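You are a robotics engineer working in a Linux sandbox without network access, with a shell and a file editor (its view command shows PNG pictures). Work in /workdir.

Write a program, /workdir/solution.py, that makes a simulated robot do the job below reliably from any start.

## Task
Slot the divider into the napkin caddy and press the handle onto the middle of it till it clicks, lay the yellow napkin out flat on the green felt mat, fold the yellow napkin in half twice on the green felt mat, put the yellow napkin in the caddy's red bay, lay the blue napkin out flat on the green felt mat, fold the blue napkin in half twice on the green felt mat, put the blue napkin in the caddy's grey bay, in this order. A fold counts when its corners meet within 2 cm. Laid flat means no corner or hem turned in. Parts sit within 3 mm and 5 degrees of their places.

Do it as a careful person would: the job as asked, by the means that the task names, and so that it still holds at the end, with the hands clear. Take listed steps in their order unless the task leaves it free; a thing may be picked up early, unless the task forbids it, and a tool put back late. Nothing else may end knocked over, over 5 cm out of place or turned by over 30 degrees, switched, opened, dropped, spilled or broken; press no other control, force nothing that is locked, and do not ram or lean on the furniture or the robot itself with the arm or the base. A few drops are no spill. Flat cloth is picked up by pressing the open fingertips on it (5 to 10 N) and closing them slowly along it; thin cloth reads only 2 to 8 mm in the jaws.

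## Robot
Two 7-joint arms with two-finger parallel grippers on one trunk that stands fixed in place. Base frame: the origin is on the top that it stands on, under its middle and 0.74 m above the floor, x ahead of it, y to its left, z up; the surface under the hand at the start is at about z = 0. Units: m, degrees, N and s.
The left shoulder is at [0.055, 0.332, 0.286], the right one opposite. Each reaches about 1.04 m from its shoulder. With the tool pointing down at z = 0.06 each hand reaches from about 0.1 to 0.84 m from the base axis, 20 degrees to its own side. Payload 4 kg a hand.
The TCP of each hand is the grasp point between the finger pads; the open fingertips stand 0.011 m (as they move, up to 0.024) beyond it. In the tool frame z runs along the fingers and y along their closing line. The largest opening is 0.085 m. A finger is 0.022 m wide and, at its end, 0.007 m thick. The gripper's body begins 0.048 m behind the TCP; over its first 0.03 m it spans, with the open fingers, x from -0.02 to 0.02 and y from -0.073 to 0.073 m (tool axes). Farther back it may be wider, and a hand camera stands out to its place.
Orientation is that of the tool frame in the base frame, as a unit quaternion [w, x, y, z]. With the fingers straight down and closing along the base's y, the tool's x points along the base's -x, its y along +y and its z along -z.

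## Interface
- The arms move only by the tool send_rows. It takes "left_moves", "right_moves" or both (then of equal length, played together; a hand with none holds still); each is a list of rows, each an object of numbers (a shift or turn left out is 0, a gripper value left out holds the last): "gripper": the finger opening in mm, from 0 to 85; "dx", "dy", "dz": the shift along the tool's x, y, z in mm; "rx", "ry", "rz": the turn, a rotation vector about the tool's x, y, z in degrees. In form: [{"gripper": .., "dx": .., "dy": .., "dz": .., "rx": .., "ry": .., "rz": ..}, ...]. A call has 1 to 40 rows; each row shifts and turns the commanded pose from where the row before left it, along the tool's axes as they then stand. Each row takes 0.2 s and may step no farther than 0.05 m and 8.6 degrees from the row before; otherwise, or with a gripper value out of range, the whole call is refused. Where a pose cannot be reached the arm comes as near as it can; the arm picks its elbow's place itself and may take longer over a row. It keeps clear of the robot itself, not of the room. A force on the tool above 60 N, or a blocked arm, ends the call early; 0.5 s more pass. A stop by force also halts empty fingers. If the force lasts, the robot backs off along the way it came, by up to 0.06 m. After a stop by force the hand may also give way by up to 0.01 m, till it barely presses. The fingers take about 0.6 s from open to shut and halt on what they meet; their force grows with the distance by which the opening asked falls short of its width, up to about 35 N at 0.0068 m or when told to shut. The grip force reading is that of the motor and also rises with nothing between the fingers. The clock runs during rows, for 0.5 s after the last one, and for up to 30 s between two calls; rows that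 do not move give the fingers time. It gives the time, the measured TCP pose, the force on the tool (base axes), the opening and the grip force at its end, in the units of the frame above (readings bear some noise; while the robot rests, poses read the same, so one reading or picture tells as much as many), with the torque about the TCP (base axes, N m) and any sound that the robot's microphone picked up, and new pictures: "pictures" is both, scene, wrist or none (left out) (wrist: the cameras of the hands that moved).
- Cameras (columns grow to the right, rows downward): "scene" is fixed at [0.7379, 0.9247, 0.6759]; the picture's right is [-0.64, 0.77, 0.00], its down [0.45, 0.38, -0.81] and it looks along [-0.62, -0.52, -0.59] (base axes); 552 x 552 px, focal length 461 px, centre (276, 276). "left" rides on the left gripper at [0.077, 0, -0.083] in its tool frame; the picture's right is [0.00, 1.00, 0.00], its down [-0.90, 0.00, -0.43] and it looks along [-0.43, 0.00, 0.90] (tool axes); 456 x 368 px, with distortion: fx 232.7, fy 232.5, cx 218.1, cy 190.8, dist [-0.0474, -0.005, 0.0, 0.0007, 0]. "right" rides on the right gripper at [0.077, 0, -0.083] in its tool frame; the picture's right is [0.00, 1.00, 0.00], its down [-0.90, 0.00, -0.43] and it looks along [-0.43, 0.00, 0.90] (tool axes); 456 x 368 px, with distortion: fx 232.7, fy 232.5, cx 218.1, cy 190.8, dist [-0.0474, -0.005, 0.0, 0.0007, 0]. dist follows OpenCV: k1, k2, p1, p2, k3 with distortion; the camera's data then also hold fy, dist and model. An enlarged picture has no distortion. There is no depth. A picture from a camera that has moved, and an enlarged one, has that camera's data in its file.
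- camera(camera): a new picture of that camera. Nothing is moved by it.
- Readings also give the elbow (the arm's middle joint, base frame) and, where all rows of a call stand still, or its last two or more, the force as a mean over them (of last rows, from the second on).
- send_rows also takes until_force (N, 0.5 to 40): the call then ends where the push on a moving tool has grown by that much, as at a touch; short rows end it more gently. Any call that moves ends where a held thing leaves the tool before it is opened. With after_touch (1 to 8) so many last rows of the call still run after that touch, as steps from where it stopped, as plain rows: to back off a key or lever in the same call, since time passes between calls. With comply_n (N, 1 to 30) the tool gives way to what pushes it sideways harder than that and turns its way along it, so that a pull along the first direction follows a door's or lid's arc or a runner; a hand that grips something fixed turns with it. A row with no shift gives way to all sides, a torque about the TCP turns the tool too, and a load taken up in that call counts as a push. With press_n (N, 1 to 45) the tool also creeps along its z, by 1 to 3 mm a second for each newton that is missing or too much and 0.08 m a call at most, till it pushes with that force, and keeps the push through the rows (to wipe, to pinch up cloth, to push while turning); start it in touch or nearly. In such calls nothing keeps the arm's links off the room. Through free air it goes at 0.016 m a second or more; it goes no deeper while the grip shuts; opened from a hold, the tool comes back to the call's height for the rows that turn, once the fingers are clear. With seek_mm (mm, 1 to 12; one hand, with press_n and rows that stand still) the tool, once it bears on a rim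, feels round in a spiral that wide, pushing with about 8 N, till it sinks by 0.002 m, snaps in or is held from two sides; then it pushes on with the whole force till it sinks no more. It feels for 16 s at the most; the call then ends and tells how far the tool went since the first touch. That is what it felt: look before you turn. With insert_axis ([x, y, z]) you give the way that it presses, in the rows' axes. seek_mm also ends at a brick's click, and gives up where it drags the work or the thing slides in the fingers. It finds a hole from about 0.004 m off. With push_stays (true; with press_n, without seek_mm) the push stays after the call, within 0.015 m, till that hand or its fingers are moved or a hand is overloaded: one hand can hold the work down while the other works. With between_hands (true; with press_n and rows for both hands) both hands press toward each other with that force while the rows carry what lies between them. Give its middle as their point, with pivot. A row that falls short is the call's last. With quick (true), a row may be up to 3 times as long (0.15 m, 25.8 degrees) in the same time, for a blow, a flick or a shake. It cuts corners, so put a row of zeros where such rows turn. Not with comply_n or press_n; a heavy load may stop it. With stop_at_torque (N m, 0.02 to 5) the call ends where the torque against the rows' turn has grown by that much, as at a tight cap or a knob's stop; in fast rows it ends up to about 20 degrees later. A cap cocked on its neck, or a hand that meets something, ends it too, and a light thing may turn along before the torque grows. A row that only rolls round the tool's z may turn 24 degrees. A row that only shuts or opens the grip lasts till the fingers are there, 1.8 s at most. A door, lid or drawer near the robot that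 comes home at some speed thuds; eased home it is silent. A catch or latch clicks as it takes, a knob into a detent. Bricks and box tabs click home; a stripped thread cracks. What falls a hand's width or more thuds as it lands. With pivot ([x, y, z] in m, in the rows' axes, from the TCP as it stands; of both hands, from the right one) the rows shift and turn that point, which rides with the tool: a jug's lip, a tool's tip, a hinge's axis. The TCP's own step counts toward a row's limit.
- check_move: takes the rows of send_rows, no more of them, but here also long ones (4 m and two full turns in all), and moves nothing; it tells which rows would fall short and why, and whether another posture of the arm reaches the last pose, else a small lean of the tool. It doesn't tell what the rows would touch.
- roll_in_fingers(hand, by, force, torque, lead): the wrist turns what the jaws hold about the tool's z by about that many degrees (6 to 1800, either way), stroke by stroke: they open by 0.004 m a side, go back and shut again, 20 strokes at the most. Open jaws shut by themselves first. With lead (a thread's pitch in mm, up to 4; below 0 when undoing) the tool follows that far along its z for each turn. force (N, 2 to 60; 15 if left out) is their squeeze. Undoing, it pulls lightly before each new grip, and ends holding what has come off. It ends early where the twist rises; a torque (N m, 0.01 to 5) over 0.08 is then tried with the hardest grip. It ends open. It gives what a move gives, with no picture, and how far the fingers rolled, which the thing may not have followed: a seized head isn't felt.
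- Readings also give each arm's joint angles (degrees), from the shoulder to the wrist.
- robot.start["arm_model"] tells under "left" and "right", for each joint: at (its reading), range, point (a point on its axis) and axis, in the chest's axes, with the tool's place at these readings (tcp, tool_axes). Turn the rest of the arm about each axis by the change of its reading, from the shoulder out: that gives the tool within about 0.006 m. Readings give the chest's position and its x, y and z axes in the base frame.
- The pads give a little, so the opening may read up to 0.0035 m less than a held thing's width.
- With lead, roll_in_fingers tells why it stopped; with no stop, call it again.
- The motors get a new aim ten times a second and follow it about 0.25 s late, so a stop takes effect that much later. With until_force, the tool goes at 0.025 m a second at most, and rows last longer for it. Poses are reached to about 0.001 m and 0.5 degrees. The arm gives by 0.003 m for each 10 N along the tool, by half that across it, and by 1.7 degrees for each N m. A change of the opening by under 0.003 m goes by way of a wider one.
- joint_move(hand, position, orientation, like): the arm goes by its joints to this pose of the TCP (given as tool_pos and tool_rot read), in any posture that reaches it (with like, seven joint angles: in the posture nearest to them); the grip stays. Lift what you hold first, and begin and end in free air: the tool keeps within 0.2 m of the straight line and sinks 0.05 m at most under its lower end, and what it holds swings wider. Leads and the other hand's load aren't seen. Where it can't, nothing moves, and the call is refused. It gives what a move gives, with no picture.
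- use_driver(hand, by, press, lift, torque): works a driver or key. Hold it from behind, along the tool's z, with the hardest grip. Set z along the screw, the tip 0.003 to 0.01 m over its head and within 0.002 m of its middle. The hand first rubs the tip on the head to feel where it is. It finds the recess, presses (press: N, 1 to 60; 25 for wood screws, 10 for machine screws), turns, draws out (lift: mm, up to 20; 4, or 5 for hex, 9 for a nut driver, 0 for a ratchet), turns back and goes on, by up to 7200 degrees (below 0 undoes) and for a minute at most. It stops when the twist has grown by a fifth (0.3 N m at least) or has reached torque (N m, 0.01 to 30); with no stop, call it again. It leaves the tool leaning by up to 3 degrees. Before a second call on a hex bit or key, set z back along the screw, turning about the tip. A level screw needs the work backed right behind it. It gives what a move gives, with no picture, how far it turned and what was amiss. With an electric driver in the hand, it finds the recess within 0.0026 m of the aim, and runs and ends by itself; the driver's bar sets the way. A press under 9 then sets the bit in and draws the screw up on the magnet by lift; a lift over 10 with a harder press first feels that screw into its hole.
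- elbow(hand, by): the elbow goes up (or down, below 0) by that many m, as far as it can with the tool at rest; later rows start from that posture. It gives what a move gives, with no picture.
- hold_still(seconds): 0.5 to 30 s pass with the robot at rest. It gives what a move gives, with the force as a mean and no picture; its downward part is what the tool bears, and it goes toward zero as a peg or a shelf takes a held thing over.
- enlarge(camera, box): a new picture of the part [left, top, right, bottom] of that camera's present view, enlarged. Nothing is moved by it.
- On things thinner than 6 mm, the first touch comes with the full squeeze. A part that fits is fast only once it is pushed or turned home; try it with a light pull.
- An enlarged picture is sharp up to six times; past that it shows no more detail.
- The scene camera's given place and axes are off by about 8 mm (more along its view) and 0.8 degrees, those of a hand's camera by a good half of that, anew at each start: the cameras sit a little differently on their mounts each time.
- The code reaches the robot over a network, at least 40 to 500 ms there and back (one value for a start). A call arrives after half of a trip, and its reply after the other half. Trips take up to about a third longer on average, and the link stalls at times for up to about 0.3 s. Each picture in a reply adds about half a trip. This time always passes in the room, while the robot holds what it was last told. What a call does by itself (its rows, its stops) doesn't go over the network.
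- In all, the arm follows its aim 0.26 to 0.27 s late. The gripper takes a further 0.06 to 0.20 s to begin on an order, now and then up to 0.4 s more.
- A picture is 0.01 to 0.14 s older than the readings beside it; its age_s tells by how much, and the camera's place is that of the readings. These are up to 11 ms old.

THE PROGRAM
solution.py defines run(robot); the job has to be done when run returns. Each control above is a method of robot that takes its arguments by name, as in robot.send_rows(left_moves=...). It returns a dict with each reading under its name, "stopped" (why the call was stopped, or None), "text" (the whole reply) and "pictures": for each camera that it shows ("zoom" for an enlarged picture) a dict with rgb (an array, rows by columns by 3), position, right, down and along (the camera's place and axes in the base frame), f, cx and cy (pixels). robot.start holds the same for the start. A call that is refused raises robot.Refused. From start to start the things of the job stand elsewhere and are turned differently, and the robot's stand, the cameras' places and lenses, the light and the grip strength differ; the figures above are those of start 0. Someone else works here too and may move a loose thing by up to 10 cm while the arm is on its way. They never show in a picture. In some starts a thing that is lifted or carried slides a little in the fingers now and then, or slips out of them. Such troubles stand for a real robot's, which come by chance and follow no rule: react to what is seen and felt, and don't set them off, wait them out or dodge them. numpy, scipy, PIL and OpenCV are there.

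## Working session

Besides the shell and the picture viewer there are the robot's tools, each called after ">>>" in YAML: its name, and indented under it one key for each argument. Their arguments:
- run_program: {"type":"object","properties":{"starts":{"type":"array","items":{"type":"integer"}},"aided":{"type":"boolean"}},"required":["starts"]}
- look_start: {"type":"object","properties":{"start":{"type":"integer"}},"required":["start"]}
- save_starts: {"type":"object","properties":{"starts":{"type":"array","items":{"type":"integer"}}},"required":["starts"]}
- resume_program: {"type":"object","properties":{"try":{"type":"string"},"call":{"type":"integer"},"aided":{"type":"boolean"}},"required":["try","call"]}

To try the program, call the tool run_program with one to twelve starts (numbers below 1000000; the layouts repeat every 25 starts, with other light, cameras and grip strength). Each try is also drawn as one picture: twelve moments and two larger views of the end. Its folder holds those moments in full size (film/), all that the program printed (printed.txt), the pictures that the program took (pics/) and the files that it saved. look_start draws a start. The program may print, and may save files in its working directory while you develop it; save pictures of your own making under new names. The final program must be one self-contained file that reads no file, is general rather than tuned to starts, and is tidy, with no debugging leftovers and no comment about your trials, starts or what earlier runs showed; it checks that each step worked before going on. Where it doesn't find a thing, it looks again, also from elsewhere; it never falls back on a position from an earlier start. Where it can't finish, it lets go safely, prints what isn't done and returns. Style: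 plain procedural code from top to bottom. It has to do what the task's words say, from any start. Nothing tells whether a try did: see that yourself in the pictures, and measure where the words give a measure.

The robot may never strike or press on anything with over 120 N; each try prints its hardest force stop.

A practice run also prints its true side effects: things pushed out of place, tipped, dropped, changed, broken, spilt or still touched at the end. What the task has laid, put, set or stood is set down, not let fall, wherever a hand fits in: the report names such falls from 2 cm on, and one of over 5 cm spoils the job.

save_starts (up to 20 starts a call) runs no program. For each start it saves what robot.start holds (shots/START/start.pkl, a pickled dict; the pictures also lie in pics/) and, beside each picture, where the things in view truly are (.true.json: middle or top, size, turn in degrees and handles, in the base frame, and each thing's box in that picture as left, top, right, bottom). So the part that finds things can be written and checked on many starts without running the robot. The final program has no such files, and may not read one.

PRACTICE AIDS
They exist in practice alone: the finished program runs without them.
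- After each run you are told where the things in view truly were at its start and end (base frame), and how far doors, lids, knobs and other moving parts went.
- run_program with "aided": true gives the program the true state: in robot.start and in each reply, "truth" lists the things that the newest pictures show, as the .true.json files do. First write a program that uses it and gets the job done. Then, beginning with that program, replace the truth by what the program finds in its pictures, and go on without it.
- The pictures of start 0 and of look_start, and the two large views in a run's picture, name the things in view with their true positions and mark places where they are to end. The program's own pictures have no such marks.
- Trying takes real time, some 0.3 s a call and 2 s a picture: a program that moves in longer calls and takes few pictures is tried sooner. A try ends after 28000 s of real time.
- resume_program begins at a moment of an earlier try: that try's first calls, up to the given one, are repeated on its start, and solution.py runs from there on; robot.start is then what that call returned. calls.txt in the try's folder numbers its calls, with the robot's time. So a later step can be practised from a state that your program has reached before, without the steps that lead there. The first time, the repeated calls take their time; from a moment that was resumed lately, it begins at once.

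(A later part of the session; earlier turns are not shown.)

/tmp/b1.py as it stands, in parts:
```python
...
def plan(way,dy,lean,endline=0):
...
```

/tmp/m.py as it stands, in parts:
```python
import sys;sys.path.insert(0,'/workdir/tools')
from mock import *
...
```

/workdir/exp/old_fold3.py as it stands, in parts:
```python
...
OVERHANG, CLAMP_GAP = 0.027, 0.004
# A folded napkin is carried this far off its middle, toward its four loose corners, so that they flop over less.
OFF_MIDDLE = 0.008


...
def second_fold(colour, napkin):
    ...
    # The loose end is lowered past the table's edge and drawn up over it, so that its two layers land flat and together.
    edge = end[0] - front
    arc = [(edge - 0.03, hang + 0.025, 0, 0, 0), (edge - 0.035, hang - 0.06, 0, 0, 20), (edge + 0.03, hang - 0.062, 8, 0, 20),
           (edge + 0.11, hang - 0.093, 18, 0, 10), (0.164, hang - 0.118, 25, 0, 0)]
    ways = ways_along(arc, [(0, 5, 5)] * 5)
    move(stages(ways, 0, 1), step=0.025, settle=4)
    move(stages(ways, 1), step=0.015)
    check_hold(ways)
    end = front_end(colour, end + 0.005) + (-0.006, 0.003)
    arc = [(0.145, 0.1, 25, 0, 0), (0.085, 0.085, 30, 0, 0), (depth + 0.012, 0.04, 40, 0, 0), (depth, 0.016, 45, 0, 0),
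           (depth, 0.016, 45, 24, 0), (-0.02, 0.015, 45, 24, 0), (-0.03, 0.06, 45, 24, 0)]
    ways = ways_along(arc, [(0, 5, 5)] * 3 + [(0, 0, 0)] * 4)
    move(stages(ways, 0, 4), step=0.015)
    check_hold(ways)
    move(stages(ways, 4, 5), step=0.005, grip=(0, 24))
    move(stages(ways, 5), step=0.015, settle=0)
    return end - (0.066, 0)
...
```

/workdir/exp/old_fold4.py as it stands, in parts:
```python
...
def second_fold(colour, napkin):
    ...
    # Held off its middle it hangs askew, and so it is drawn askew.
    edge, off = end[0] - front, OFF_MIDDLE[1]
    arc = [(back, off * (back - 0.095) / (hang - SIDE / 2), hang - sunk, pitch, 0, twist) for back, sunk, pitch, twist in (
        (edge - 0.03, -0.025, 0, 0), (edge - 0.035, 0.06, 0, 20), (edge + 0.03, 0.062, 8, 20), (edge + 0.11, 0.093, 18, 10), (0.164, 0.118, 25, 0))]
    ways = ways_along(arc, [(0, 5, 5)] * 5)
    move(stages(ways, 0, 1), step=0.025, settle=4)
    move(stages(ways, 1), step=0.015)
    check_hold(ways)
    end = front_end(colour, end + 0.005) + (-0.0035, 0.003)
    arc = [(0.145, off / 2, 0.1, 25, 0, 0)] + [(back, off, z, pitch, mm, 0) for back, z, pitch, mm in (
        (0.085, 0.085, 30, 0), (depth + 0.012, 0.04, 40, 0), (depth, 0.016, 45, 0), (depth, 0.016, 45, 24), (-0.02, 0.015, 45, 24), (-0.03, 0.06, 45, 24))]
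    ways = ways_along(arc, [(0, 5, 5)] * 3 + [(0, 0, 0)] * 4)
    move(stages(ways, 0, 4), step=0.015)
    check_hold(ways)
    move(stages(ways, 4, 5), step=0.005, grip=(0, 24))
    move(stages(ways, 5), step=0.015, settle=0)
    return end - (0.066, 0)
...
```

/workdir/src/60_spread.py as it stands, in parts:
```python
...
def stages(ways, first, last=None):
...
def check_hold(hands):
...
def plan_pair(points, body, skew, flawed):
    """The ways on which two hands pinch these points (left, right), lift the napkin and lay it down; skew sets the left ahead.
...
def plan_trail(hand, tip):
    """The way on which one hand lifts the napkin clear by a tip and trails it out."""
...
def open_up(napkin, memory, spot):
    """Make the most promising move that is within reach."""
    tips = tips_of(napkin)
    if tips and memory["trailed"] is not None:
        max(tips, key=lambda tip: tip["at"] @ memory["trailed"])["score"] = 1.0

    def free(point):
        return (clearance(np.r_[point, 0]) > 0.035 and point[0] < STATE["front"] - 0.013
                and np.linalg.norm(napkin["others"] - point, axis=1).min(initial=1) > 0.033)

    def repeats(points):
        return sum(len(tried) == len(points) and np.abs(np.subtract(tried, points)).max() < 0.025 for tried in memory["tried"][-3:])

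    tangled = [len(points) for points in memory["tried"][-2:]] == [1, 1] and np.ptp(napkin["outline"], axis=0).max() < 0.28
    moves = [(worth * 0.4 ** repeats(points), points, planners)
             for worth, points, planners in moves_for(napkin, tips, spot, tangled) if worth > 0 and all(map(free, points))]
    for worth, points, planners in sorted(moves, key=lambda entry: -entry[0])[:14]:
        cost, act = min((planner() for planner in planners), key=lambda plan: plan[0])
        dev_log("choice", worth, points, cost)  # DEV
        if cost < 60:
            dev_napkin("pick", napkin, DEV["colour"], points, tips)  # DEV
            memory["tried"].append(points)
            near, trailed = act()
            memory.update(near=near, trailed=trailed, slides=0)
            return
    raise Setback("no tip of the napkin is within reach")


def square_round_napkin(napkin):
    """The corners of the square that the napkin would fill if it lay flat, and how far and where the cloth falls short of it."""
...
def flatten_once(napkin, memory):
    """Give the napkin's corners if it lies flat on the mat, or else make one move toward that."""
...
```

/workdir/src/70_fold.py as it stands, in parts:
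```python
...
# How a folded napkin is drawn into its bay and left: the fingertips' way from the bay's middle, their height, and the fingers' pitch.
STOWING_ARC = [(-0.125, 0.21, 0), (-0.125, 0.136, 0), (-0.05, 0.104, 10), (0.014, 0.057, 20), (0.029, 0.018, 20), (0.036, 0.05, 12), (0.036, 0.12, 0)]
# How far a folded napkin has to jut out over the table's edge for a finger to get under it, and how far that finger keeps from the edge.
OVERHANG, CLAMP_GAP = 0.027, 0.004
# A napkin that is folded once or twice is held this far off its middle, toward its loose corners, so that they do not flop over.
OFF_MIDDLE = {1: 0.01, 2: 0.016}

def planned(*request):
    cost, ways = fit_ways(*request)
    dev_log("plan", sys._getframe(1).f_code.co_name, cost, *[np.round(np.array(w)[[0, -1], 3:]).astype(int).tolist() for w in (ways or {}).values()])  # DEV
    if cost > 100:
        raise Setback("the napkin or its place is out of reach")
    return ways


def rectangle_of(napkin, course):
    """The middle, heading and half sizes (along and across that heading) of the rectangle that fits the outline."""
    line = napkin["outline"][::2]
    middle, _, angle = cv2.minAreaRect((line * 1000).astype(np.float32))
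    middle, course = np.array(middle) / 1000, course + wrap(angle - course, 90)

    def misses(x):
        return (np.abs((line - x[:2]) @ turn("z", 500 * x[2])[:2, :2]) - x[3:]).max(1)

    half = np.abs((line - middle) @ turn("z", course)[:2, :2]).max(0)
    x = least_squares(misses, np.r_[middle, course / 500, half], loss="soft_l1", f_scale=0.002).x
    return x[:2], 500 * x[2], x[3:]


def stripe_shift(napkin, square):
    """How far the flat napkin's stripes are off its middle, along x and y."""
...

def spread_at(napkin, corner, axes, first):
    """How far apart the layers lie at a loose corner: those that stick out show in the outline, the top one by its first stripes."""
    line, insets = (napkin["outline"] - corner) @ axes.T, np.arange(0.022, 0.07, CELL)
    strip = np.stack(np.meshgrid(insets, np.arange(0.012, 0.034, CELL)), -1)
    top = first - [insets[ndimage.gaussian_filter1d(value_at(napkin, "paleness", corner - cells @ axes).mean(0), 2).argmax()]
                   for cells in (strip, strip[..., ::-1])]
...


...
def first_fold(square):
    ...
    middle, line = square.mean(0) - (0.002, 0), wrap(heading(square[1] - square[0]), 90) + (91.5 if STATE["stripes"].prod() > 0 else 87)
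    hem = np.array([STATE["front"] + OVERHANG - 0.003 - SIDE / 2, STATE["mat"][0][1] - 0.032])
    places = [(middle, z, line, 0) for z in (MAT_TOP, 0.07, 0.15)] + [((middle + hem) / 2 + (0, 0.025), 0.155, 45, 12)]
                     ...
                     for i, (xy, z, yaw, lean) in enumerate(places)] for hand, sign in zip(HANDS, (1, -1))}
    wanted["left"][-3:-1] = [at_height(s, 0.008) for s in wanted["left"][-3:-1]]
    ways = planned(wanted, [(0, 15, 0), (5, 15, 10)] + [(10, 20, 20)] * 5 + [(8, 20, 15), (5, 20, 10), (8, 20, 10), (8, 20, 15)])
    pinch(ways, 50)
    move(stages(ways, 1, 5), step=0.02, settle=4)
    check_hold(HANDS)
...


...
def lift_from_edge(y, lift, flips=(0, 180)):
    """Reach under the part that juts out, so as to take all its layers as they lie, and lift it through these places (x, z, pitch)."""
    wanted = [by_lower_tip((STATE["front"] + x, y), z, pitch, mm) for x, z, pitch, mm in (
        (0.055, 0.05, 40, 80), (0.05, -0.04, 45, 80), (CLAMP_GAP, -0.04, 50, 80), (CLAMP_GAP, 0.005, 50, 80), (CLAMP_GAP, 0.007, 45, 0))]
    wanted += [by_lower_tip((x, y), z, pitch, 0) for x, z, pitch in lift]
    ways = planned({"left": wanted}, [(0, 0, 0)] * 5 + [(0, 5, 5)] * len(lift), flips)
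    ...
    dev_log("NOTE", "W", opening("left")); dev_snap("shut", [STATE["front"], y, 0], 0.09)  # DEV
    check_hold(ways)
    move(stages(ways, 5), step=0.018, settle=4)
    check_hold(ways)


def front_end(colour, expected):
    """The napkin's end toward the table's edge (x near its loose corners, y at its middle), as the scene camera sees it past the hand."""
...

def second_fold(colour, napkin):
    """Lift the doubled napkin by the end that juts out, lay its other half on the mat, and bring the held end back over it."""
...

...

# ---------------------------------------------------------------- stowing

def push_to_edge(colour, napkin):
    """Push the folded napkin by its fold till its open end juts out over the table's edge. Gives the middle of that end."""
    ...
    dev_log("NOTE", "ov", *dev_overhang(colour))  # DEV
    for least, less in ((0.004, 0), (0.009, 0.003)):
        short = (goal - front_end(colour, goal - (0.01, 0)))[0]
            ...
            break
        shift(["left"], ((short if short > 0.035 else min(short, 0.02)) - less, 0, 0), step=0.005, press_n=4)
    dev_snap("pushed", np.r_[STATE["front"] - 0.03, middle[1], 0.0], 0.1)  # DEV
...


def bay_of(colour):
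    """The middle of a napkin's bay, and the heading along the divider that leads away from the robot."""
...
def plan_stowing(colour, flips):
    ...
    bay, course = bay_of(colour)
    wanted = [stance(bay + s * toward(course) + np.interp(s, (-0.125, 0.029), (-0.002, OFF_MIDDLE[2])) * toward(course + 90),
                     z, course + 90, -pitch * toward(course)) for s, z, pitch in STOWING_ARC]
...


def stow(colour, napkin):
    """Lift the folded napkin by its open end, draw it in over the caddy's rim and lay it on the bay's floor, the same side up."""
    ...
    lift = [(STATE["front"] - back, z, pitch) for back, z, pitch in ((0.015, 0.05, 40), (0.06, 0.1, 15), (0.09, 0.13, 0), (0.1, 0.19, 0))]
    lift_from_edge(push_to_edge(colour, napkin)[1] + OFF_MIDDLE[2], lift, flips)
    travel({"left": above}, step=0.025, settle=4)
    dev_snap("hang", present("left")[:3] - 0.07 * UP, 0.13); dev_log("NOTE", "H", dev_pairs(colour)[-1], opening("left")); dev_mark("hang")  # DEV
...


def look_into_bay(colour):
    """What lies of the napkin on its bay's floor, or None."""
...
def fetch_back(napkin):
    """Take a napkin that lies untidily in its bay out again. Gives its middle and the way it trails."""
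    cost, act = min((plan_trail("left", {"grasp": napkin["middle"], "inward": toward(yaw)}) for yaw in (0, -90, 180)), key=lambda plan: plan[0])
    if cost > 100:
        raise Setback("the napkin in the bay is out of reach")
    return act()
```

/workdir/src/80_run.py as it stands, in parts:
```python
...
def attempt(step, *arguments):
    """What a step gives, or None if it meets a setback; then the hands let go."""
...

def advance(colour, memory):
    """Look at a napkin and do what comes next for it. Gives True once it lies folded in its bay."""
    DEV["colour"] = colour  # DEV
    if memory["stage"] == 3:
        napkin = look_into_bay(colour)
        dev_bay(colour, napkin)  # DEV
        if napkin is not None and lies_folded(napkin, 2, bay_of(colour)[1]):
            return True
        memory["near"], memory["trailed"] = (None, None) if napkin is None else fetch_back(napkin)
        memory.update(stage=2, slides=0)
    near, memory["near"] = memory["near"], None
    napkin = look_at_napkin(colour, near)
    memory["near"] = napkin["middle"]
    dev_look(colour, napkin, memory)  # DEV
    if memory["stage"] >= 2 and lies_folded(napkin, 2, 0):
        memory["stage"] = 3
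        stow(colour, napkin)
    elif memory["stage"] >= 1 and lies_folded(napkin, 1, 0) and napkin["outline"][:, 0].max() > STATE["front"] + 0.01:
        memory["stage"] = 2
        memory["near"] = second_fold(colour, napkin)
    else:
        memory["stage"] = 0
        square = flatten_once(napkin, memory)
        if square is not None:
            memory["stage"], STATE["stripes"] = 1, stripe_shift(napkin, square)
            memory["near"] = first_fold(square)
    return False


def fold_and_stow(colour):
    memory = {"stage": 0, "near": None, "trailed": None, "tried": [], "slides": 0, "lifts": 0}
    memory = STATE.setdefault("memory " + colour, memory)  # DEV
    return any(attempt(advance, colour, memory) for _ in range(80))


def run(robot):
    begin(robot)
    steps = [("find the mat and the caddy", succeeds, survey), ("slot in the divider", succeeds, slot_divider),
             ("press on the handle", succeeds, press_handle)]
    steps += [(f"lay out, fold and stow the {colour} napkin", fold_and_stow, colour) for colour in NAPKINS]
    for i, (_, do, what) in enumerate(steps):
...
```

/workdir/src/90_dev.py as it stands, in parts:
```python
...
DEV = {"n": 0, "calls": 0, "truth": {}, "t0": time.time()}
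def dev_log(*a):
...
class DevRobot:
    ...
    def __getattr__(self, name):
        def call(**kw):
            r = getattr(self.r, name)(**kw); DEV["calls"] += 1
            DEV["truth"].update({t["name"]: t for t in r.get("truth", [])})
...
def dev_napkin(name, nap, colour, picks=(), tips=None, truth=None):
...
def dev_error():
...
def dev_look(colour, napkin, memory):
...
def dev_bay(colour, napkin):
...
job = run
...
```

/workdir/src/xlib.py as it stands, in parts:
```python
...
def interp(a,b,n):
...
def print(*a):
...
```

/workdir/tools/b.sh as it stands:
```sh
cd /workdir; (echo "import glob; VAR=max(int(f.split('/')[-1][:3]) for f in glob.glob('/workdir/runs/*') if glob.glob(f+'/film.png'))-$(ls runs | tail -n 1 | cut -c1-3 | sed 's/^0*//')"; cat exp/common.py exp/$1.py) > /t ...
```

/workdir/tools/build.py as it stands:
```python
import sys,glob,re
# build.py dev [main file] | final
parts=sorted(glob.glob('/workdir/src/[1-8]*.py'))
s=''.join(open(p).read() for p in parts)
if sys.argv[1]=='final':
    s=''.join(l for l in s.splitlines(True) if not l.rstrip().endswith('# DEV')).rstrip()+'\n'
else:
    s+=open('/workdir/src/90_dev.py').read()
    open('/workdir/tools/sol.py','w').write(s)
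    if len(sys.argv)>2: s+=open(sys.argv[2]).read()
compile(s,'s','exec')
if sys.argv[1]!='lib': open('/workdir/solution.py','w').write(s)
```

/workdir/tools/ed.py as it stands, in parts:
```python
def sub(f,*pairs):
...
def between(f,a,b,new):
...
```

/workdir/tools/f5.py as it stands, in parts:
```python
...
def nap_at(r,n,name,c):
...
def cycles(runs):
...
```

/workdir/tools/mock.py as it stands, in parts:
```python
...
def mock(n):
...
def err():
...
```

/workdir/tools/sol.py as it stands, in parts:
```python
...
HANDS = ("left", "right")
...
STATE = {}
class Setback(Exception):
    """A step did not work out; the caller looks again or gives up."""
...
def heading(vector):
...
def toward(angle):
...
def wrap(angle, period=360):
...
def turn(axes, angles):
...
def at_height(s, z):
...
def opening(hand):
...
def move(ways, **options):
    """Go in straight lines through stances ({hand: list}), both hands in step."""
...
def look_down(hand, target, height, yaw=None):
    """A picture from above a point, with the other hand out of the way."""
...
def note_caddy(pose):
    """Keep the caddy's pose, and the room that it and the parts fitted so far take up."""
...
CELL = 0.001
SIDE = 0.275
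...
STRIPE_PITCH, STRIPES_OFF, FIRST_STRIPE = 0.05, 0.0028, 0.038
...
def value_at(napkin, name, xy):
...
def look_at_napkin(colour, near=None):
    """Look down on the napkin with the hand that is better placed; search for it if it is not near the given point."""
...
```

```bash
cd /workdir && cat > /tmp/e1.py <<'E'
import sys; sys.path.insert(0,'/workdir/tools')
from ed import *
f='/workdir/src/70_fold.py'
between(f,'STOWING_ARC =','# How far a folded napkin has to jut','''STOWING_ARC = [(-0.125, 0.205, 0), (-0.125, 0.132, 0), (-0.05, 0.101, 10), (0.014, 0.055, 20), (0.029, 0.018, 20), (0.036, 0.05, 12), (0.036, 0.12, 0)]
''')
between(f,'# A napkin that is folded once or twice is held','\n\ndef planned','''# A folded napkin is carried this far off its middle, toward its four loose corners, so that they flop over less.
OFF_MIDDLE = 0.01
''')
between(f,'def spread_at','    hem = np.array','''def folds_of(napkin):
    """How many times the napkin is folded, going by its size alone."""
    half = rectangle_of(napkin, 0)[2]
    return sum(folds for folds in (1, 2) if np.abs(2 * half - (SIDE / folds, SIDE / 2)).max() < 0.02)


def loose_corner(napkin, course, end):
    """A folded napkin's corner on the left, ahead (end 1) or behind (end -1), its outward axes, and where layers end in these axes.

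    First comes the top layer, as its stripes tell, then those that stick out farthest.
    """
    middle, course, half = rectangle_of(napkin, course)
    axes = turn("z", course)[:2, :2].T * [[end], [1]]
    corner, insets = middle + half @ axes, np.arange(0.022, 0.07, CELL)
    line, strip = (napkin["outline"] - corner) @ axes.T, np.stack(np.meshgrid(insets, np.arange(0.012, 0.034, CELL)), -1)
    stripes = [insets[ndimage.gaussian_filter1d(value_at(napkin, "paleness", corner - cells @ axes).mean(0), 2).argmax()]
               for cells in (strip, strip[..., ::-1])]
    top = FIRST_STRIPE + STATE["stripes"][::-1] * (-end, 1) - stripes
    return corner, axes, np.array([top, line[np.argmax(line @ (1, 0.4))], line[np.argmax(line @ (0.4, 1))]])


def lies_folded(napkin, folds, course, leeway):
    """Whether the napkin is folded so many times, edge on edge. Its loose corners lie to the left, looking along course."""
    middle, course, half = rectangle_of(napkin, course)
    corners = middle + (half * [[1, 1], [-1, 1], [-1, -1], [1, -1]]) @ turn("z", course)[:2, :2].T
    gap = np.linalg.norm(np.linspace(corners, np.roll(corners, -1, 0), 12).reshape(-1, 1, 2) - napkin["outline"], axis=2).min(1).max()
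    layers = loose_corner(napkin, course, (-1) ** folds)[2]
    spread = pdist(layers).max()
    dev_log("NOTE", "r", *(2000 * half).round().astype(int), "g%d" % (1000 * gap), "s%d" % (1000 * spread), "b%d" % (-1000 * layers[0, 0]))  # DEV
    if folds == 1:
        # A top layer that lies back at this end is hidden by the second fold, and slips back farther.
        return (gap < 0.016 and spread < 0.018 and -layers[0, 0] < 0.004 + leeway
                and np.all(np.abs(2 * half - (SIDE - 0.004, SIDE / 2 - 0.005)) < (0.012, 0.0065)))
    return gap < 0.0095 + leeway / 2 and spread < 0.015 + leeway and np.abs(2 * half - SIDE / 2 + 0.001).max() < 0.0075


def unfold(napkin, folds):
    """Open an untidy fold by the top layer's loose corners. Gives the napkin's middle and the way it trails."""
    ahead, behind = (np.minimum(corner + (np.minimum(layers[0], 0) - (0.022, 0.029)) @ axes, (STATE["front"] - 0.016, np.inf))
                     for corner, axes, layers in (loose_corner(napkin, 0, end) for end in (1, -1)))
    dev_napkin("pick", napkin, DEV["colour"], [ahead, behind], []); dev_log("NOTE", "U")  # DEV
    if folds == 1:
        return do_cheapest([plan_pair(points, napkin["middle"], 0, False) for points in ([ahead, behind], [behind, ahead])])
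    return do_cheapest([plan_trail(hand, {"grasp": ahead, "inward": toward(225)}) for hand in HANDS])


def first_fold(square):
    """Lift the flat napkin by its middle line and lay it down doubled, so that one end juts out over the table's edge."""
    # The upper layer runs ahead a little as it is laid, so the fold is set off toward it.
    middle, line = square.mean(0) - (0.0022, 0), 90 + wrap(heading(square[1] - square[0]), 90)
''')
old=open('/workdir/exp/old_fold3.py').read();old=old[old.index('def second_fold'):old.index('# ---------------------------------------------------------------- stowing')]
between(f,'def second_fold','# ---------------------------------------------------------------- stowing',old.replace('(-0.006, 0.003)','(-0.0035, 0.003)'))
between(f,'    cost, act = min((plan_trail("left"','    return act()','')
sub(f,'    return act()','''    return do_cheapest([plan_trail("left", {"grasp": napkin["middle"], "inward": toward(yaw)}) for yaw in (0, -90, 180)])''',
'def rectangle_of','''def do_cheapest(plans):
    cost, act = min(plans, key=lambda plan: plan[0])
    dev_log("plan", "cheapest", cost)  # DEV
    if cost > 100:
        raise Setback("the napkin is out of reach")
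    return act()


def rectangle_of''',
'''    wanted["left"][-3:-1] = [at_height(s, 0.008) for s in wanted["left"][-3:-1]]
''','',
'for least, less in ((0.004, 0), (0.009, 0.003)):','for least, less in ((0.004, 0), (0.009, 0.003), (0.011, 0.003), (0.011, 0.003)):',
'((short if short > 0.035 else min(short, 0.02)) - less, 0, 0)','(min(short, 0.016) - less, 0, 0)',
'(-0.002, OFF_MIDDLE[2])','(0.002, OFF_MIDDLE)',
'''    lift_from_edge(push_to_edge(colour, napkin)[1] + OFF_MIDDLE[2], lift, flips)
''','''    if lift_from_edge(push_to_edge(colour, napkin)[1] + OFF_MIDDLE, lift, flips) < 0.00255:
        raise Setback("the fingers have missed a layer")
''',
'''and lift it through these places (x, z, pitch)."""''','''and lift it through these places (x, z, pitch).

    Gives the thickness of what the fingers took.
    """''',
'''    check_hold(ways)
    move(stages(ways, 5), step=0.018, settle=4)
    check_hold(ways)
''','''    check_hold(ways)
    thickness = opening("left")
    move(stages(ways, 5), step=0.018, settle=4)
    check_hold(ways)
    return thickness
''')
f='/workdir/src/80_run.py'
between(f,'def advance','def run(','''def advance(colour, memory):
    """Look at a napkin and do what comes next for it. Gives True once it lies folded in its bay.

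    Its stage is the last step that was begun: 0 laying out, 1 and 2 the folds, 3 stowing.
    A fold that looks doubtful is made again; the more often that has been done, the smaller the margin asked of it.
    """
    DEV["colour"] = colour  # DEV
    leeway = np.interp(memory["rounds"], (2, 6), (0, 0.004))
    if memory["stage"] == 3:
        napkin = look_into_bay(colour)
        dev_bay(colour, napkin)  # DEV
        if napkin is not None and lies_folded(napkin, 2, bay_of(colour)[1], leeway + 0.0005):
            return True
        memory["near"], memory["trailed"] = (None, None) if napkin is None else fetch_back(napkin)
        memory["stage"] = 2
    near, memory["near"] = memory["near"], None
    napkin = look_at_napkin(colour, near)
    memory["near"] = napkin["middle"]
    dev_look(colour, napkin, memory)  # DEV
    folds = folds_of(napkin)
    if not 0 < folds <= memory["stage"]:
        memory["stage"] = 0
        square = flatten_once(napkin, memory)
        if square is not None:
            STATE["stripes"] = stripe_shift(napkin, square)
            memory.update(stage=1, slides=0, rounds=memory["rounds"] + 1)
            memory["near"] = first_fold(square)
    elif not lies_folded(napkin, folds, 0, leeway) or (folds == 1 and napkin["outline"][:, 0].max() < STATE["front"] + 0.01):
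        memory["stage"] = 0
        memory["near"], memory["trailed"] = unfold(napkin, folds)
    elif folds == 1:
        memory["stage"] = 2
        memory["near"] = second_fold(colour, napkin)
    else:
        memory["stage"] = 3
        stow(colour, napkin)
    return False


def fold_and_stow(colour):
    """Work on a napkin till it is done, or till the moves run out or keep failing."""
    memory = {"stage": 0, "near": None, "trailed": None, "tried": [], "slides": 0, "lifts": 0, "rounds": 0}
    memory = STATE.setdefault("memory " + colour, memory)  # DEV
    outcomes = []
    while not any(outcomes) and len(outcomes) < 80 and outcomes[-7:] != [None] * 7:
        outcomes.append(attempt(advance, colour, memory))
    return any(outcomes)


''')
sub('/workdir/src/60_spread.py','''["score"] = 1.0

''','''["score"] = 1.0
    for tip in tips:
        inside = np.minimum(tip["grasp"], (STATE["front"] - 0.015, np.inf))
        if tip["grasp"][0] - inside[0] < 0.02 and value_at(napkin, "mask", inside):
            tip["grasp"] = inside

''')
sub('/workdir/src/90_dev.py','''            r = getattr(self.r, name)(**kw)''','''            if time.time() - DEV["t0"] > DEV.get("cap", 1300): raise TimeoutError
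            r = getattr(self.r, name)(**kw)''')
E
python3 /tmp/e1.py && python3 tools/build.py lib && cat > exp/all.py <<'E'
def run(robot):
    robot=DevRobot(robot);DEV['cap']=3300
    try: job(robot)
    except Exception: dev_error()
E
cat > /tmp/u1.py <<'E'
import sys; sys.path.insert(0,'/workdir/tools')
from f5 import *
DEV['colour']='blue'
sol.dev_log=lambda *a: print(*[round(x,1) if isinstance(x,float) else x for x in a[1:]],end=' | ') if a[0] in('plan','NOTE') else None
for c in cycles(['094']):
    if 'F1' not in c or c['id'][:4] not in('1100','1109','1110','1111','1121'): continue
    nap=nap_at(c['r'],c['flat'][0],c['name'],c['flat'][1]);st=stripe_shift(nap,square_round_napkin(nap)[0])
    for k in ('F1','F2'):
        if k not in c: continue
        n,f=c[k];nap=nap_at(c['r'],n,c['name'],f-[0,66,0]);mock(int(c['id'][:4])%25);STATE['fitted']=2;note_caddy(STATE['caddy']);STATE['stripes']=st
        print('\n',c['id'],k,folds_of(nap),end=' ');print(lies_folded(nap,folds_of(nap),0,0),end=' ')
        try: look_down('left',nap['middle'],0.46,0);unfold(nap,folds_of(nap))
        except Exception: print(err())
E
time python3 /tmp/u1.py; python3 /tmp/m.py 0 10; cat src/40_caddy.py | grep -n "def \|obstacles"; grep -n -A14 "def note_caddy" src/*.py
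```

```text
 1100b F1 1 r 270 133 g6 s3 b1 | True U | cheapest 15.1 | 
 1100b F2 2 r 138 135 g2 s8 b7 | True U | cheapest 3.6 | 
 1109b F1 1 r 277 132 g20 s8 b-13 | False U | cheapest 17.2 | 
 1110b F1 1 r 270 139 g11 s36 b-5 | False U | cheapest 18.1 | 
 1111b F1 1 r 270 133 g7 s4 b0 | True U | cheapest 19.8 | 
 1111b F2 2 r 138 135 g4 s6 b5 | True U | cheapest 4.4 | 
 1121b F1 1 r 272 138 g11 s30 b3 | False U | cheapest 15.0 | 
 1121b F1 1 r 271 131 g7 s5 b1 | True U | cheapest 24.4 | 
 1121b F2 2 r 139 134 g2 s8 b9 | True U | cheapest 3.5 | 
 0 first_ 3 | lift_f 0 | ways_a 0 | ways_a 0 | plan_s 3 | push_t 0 | lift_f 0 | Setback('the fingers have missed a layer') <module>:11>stow:1781

 10 first_ 8 | lift_f 0 | ways_a 0 | ways_a 0 | plan_s 1 | push_t 0 | lift_f 2 | Setback('the fingers have missed a layer') <module>:11>stow:1781
13:def corners_of(pose, half):
17:def across_the_width(divider):
19:    def room(x):
27:def either_way(pose):
31:def refind_caddy(views):
44:def caddy_walls():
50:def sift_poses(views):
78:def rough_divider(views):
93:def exact_divider(view, guess):
99:def rough_handle(view):
107:def exact_handle(view, guess):
127:def look_closely(name, pose, exact, half, height):
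137:def find_divider():
153:    def contrast(side):
161:def shut_on(hand, thickness, name):
167:def pick_up(name, pose, exact, grasp, width, thickness):
185:def turn_upright(held):
223:def hold_over(seat, held, height, near_yaw):
229:def measure_divider(held, yaw):
243:def hover(seat, held, height, yaw):
254:def clicked():
258:def divider_is_seated(seat):
270:def slot_divider():
281:def insert_divider(held):
303:def press_handle():
src/30_survey.py:89:def note_caddy(pose):
src/30_survey.py-90-    """Keep the caddy's pose, and the room that it and the parts fitted so far take up."""
src/30_survey.py-91-    STATE["caddy"] = pose
src/30_survey.py-92-    STATE["obstacles"] = [(pose[0] + z * UP, pose[1], np.array(half)) for z, half in (
src/30_survey.py-93-        (0, CADDY_HALF), (0.021, DIVIDER_HALF[[1, 0, 2]]), (0.055, HANDLE_HALF[[1, 0, 2]]))][:1 + STATE["fitted"]]
src/30_survey.py-94-
src/30_survey.py-95-
src/30_survey.py-96-def survey():
src/30_survey.py-97-    """Find the mat, the table's edge and the caddy, and calibrate the cameras on their edges."""
src/30_survey.py-98-    travel(REST, grip=85)
src/30_survey.py-99-    STATE["mount"] = dict.fromkeys(CAMERAS, np.zeros(6))
src/30_survey.py-100-    scene = snapshot("scene")
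src/30_survey.py-101-    STATE["mat"] = from_afar = search(rough_mat, scene, MAT_LOOKOUTS, "green mat")
src/30_survey.py-102-    middle = from_afar[0][:2]
src/30_survey.py-103-    views = [scene] + [look_down(hand, middle + offset, height, yaw) for hand, offset, height, yaw in (
real	0m16.463s
user	0m16.319s
sys	0m0.340s
```

```bash
cd /workdir && python3 tools/build.py final && python3 -m pyflakes solution.py 2>&1 | head; bash tools/b.sh all
```

```text
python3.13: No module named pyflakes
08:24:46
```

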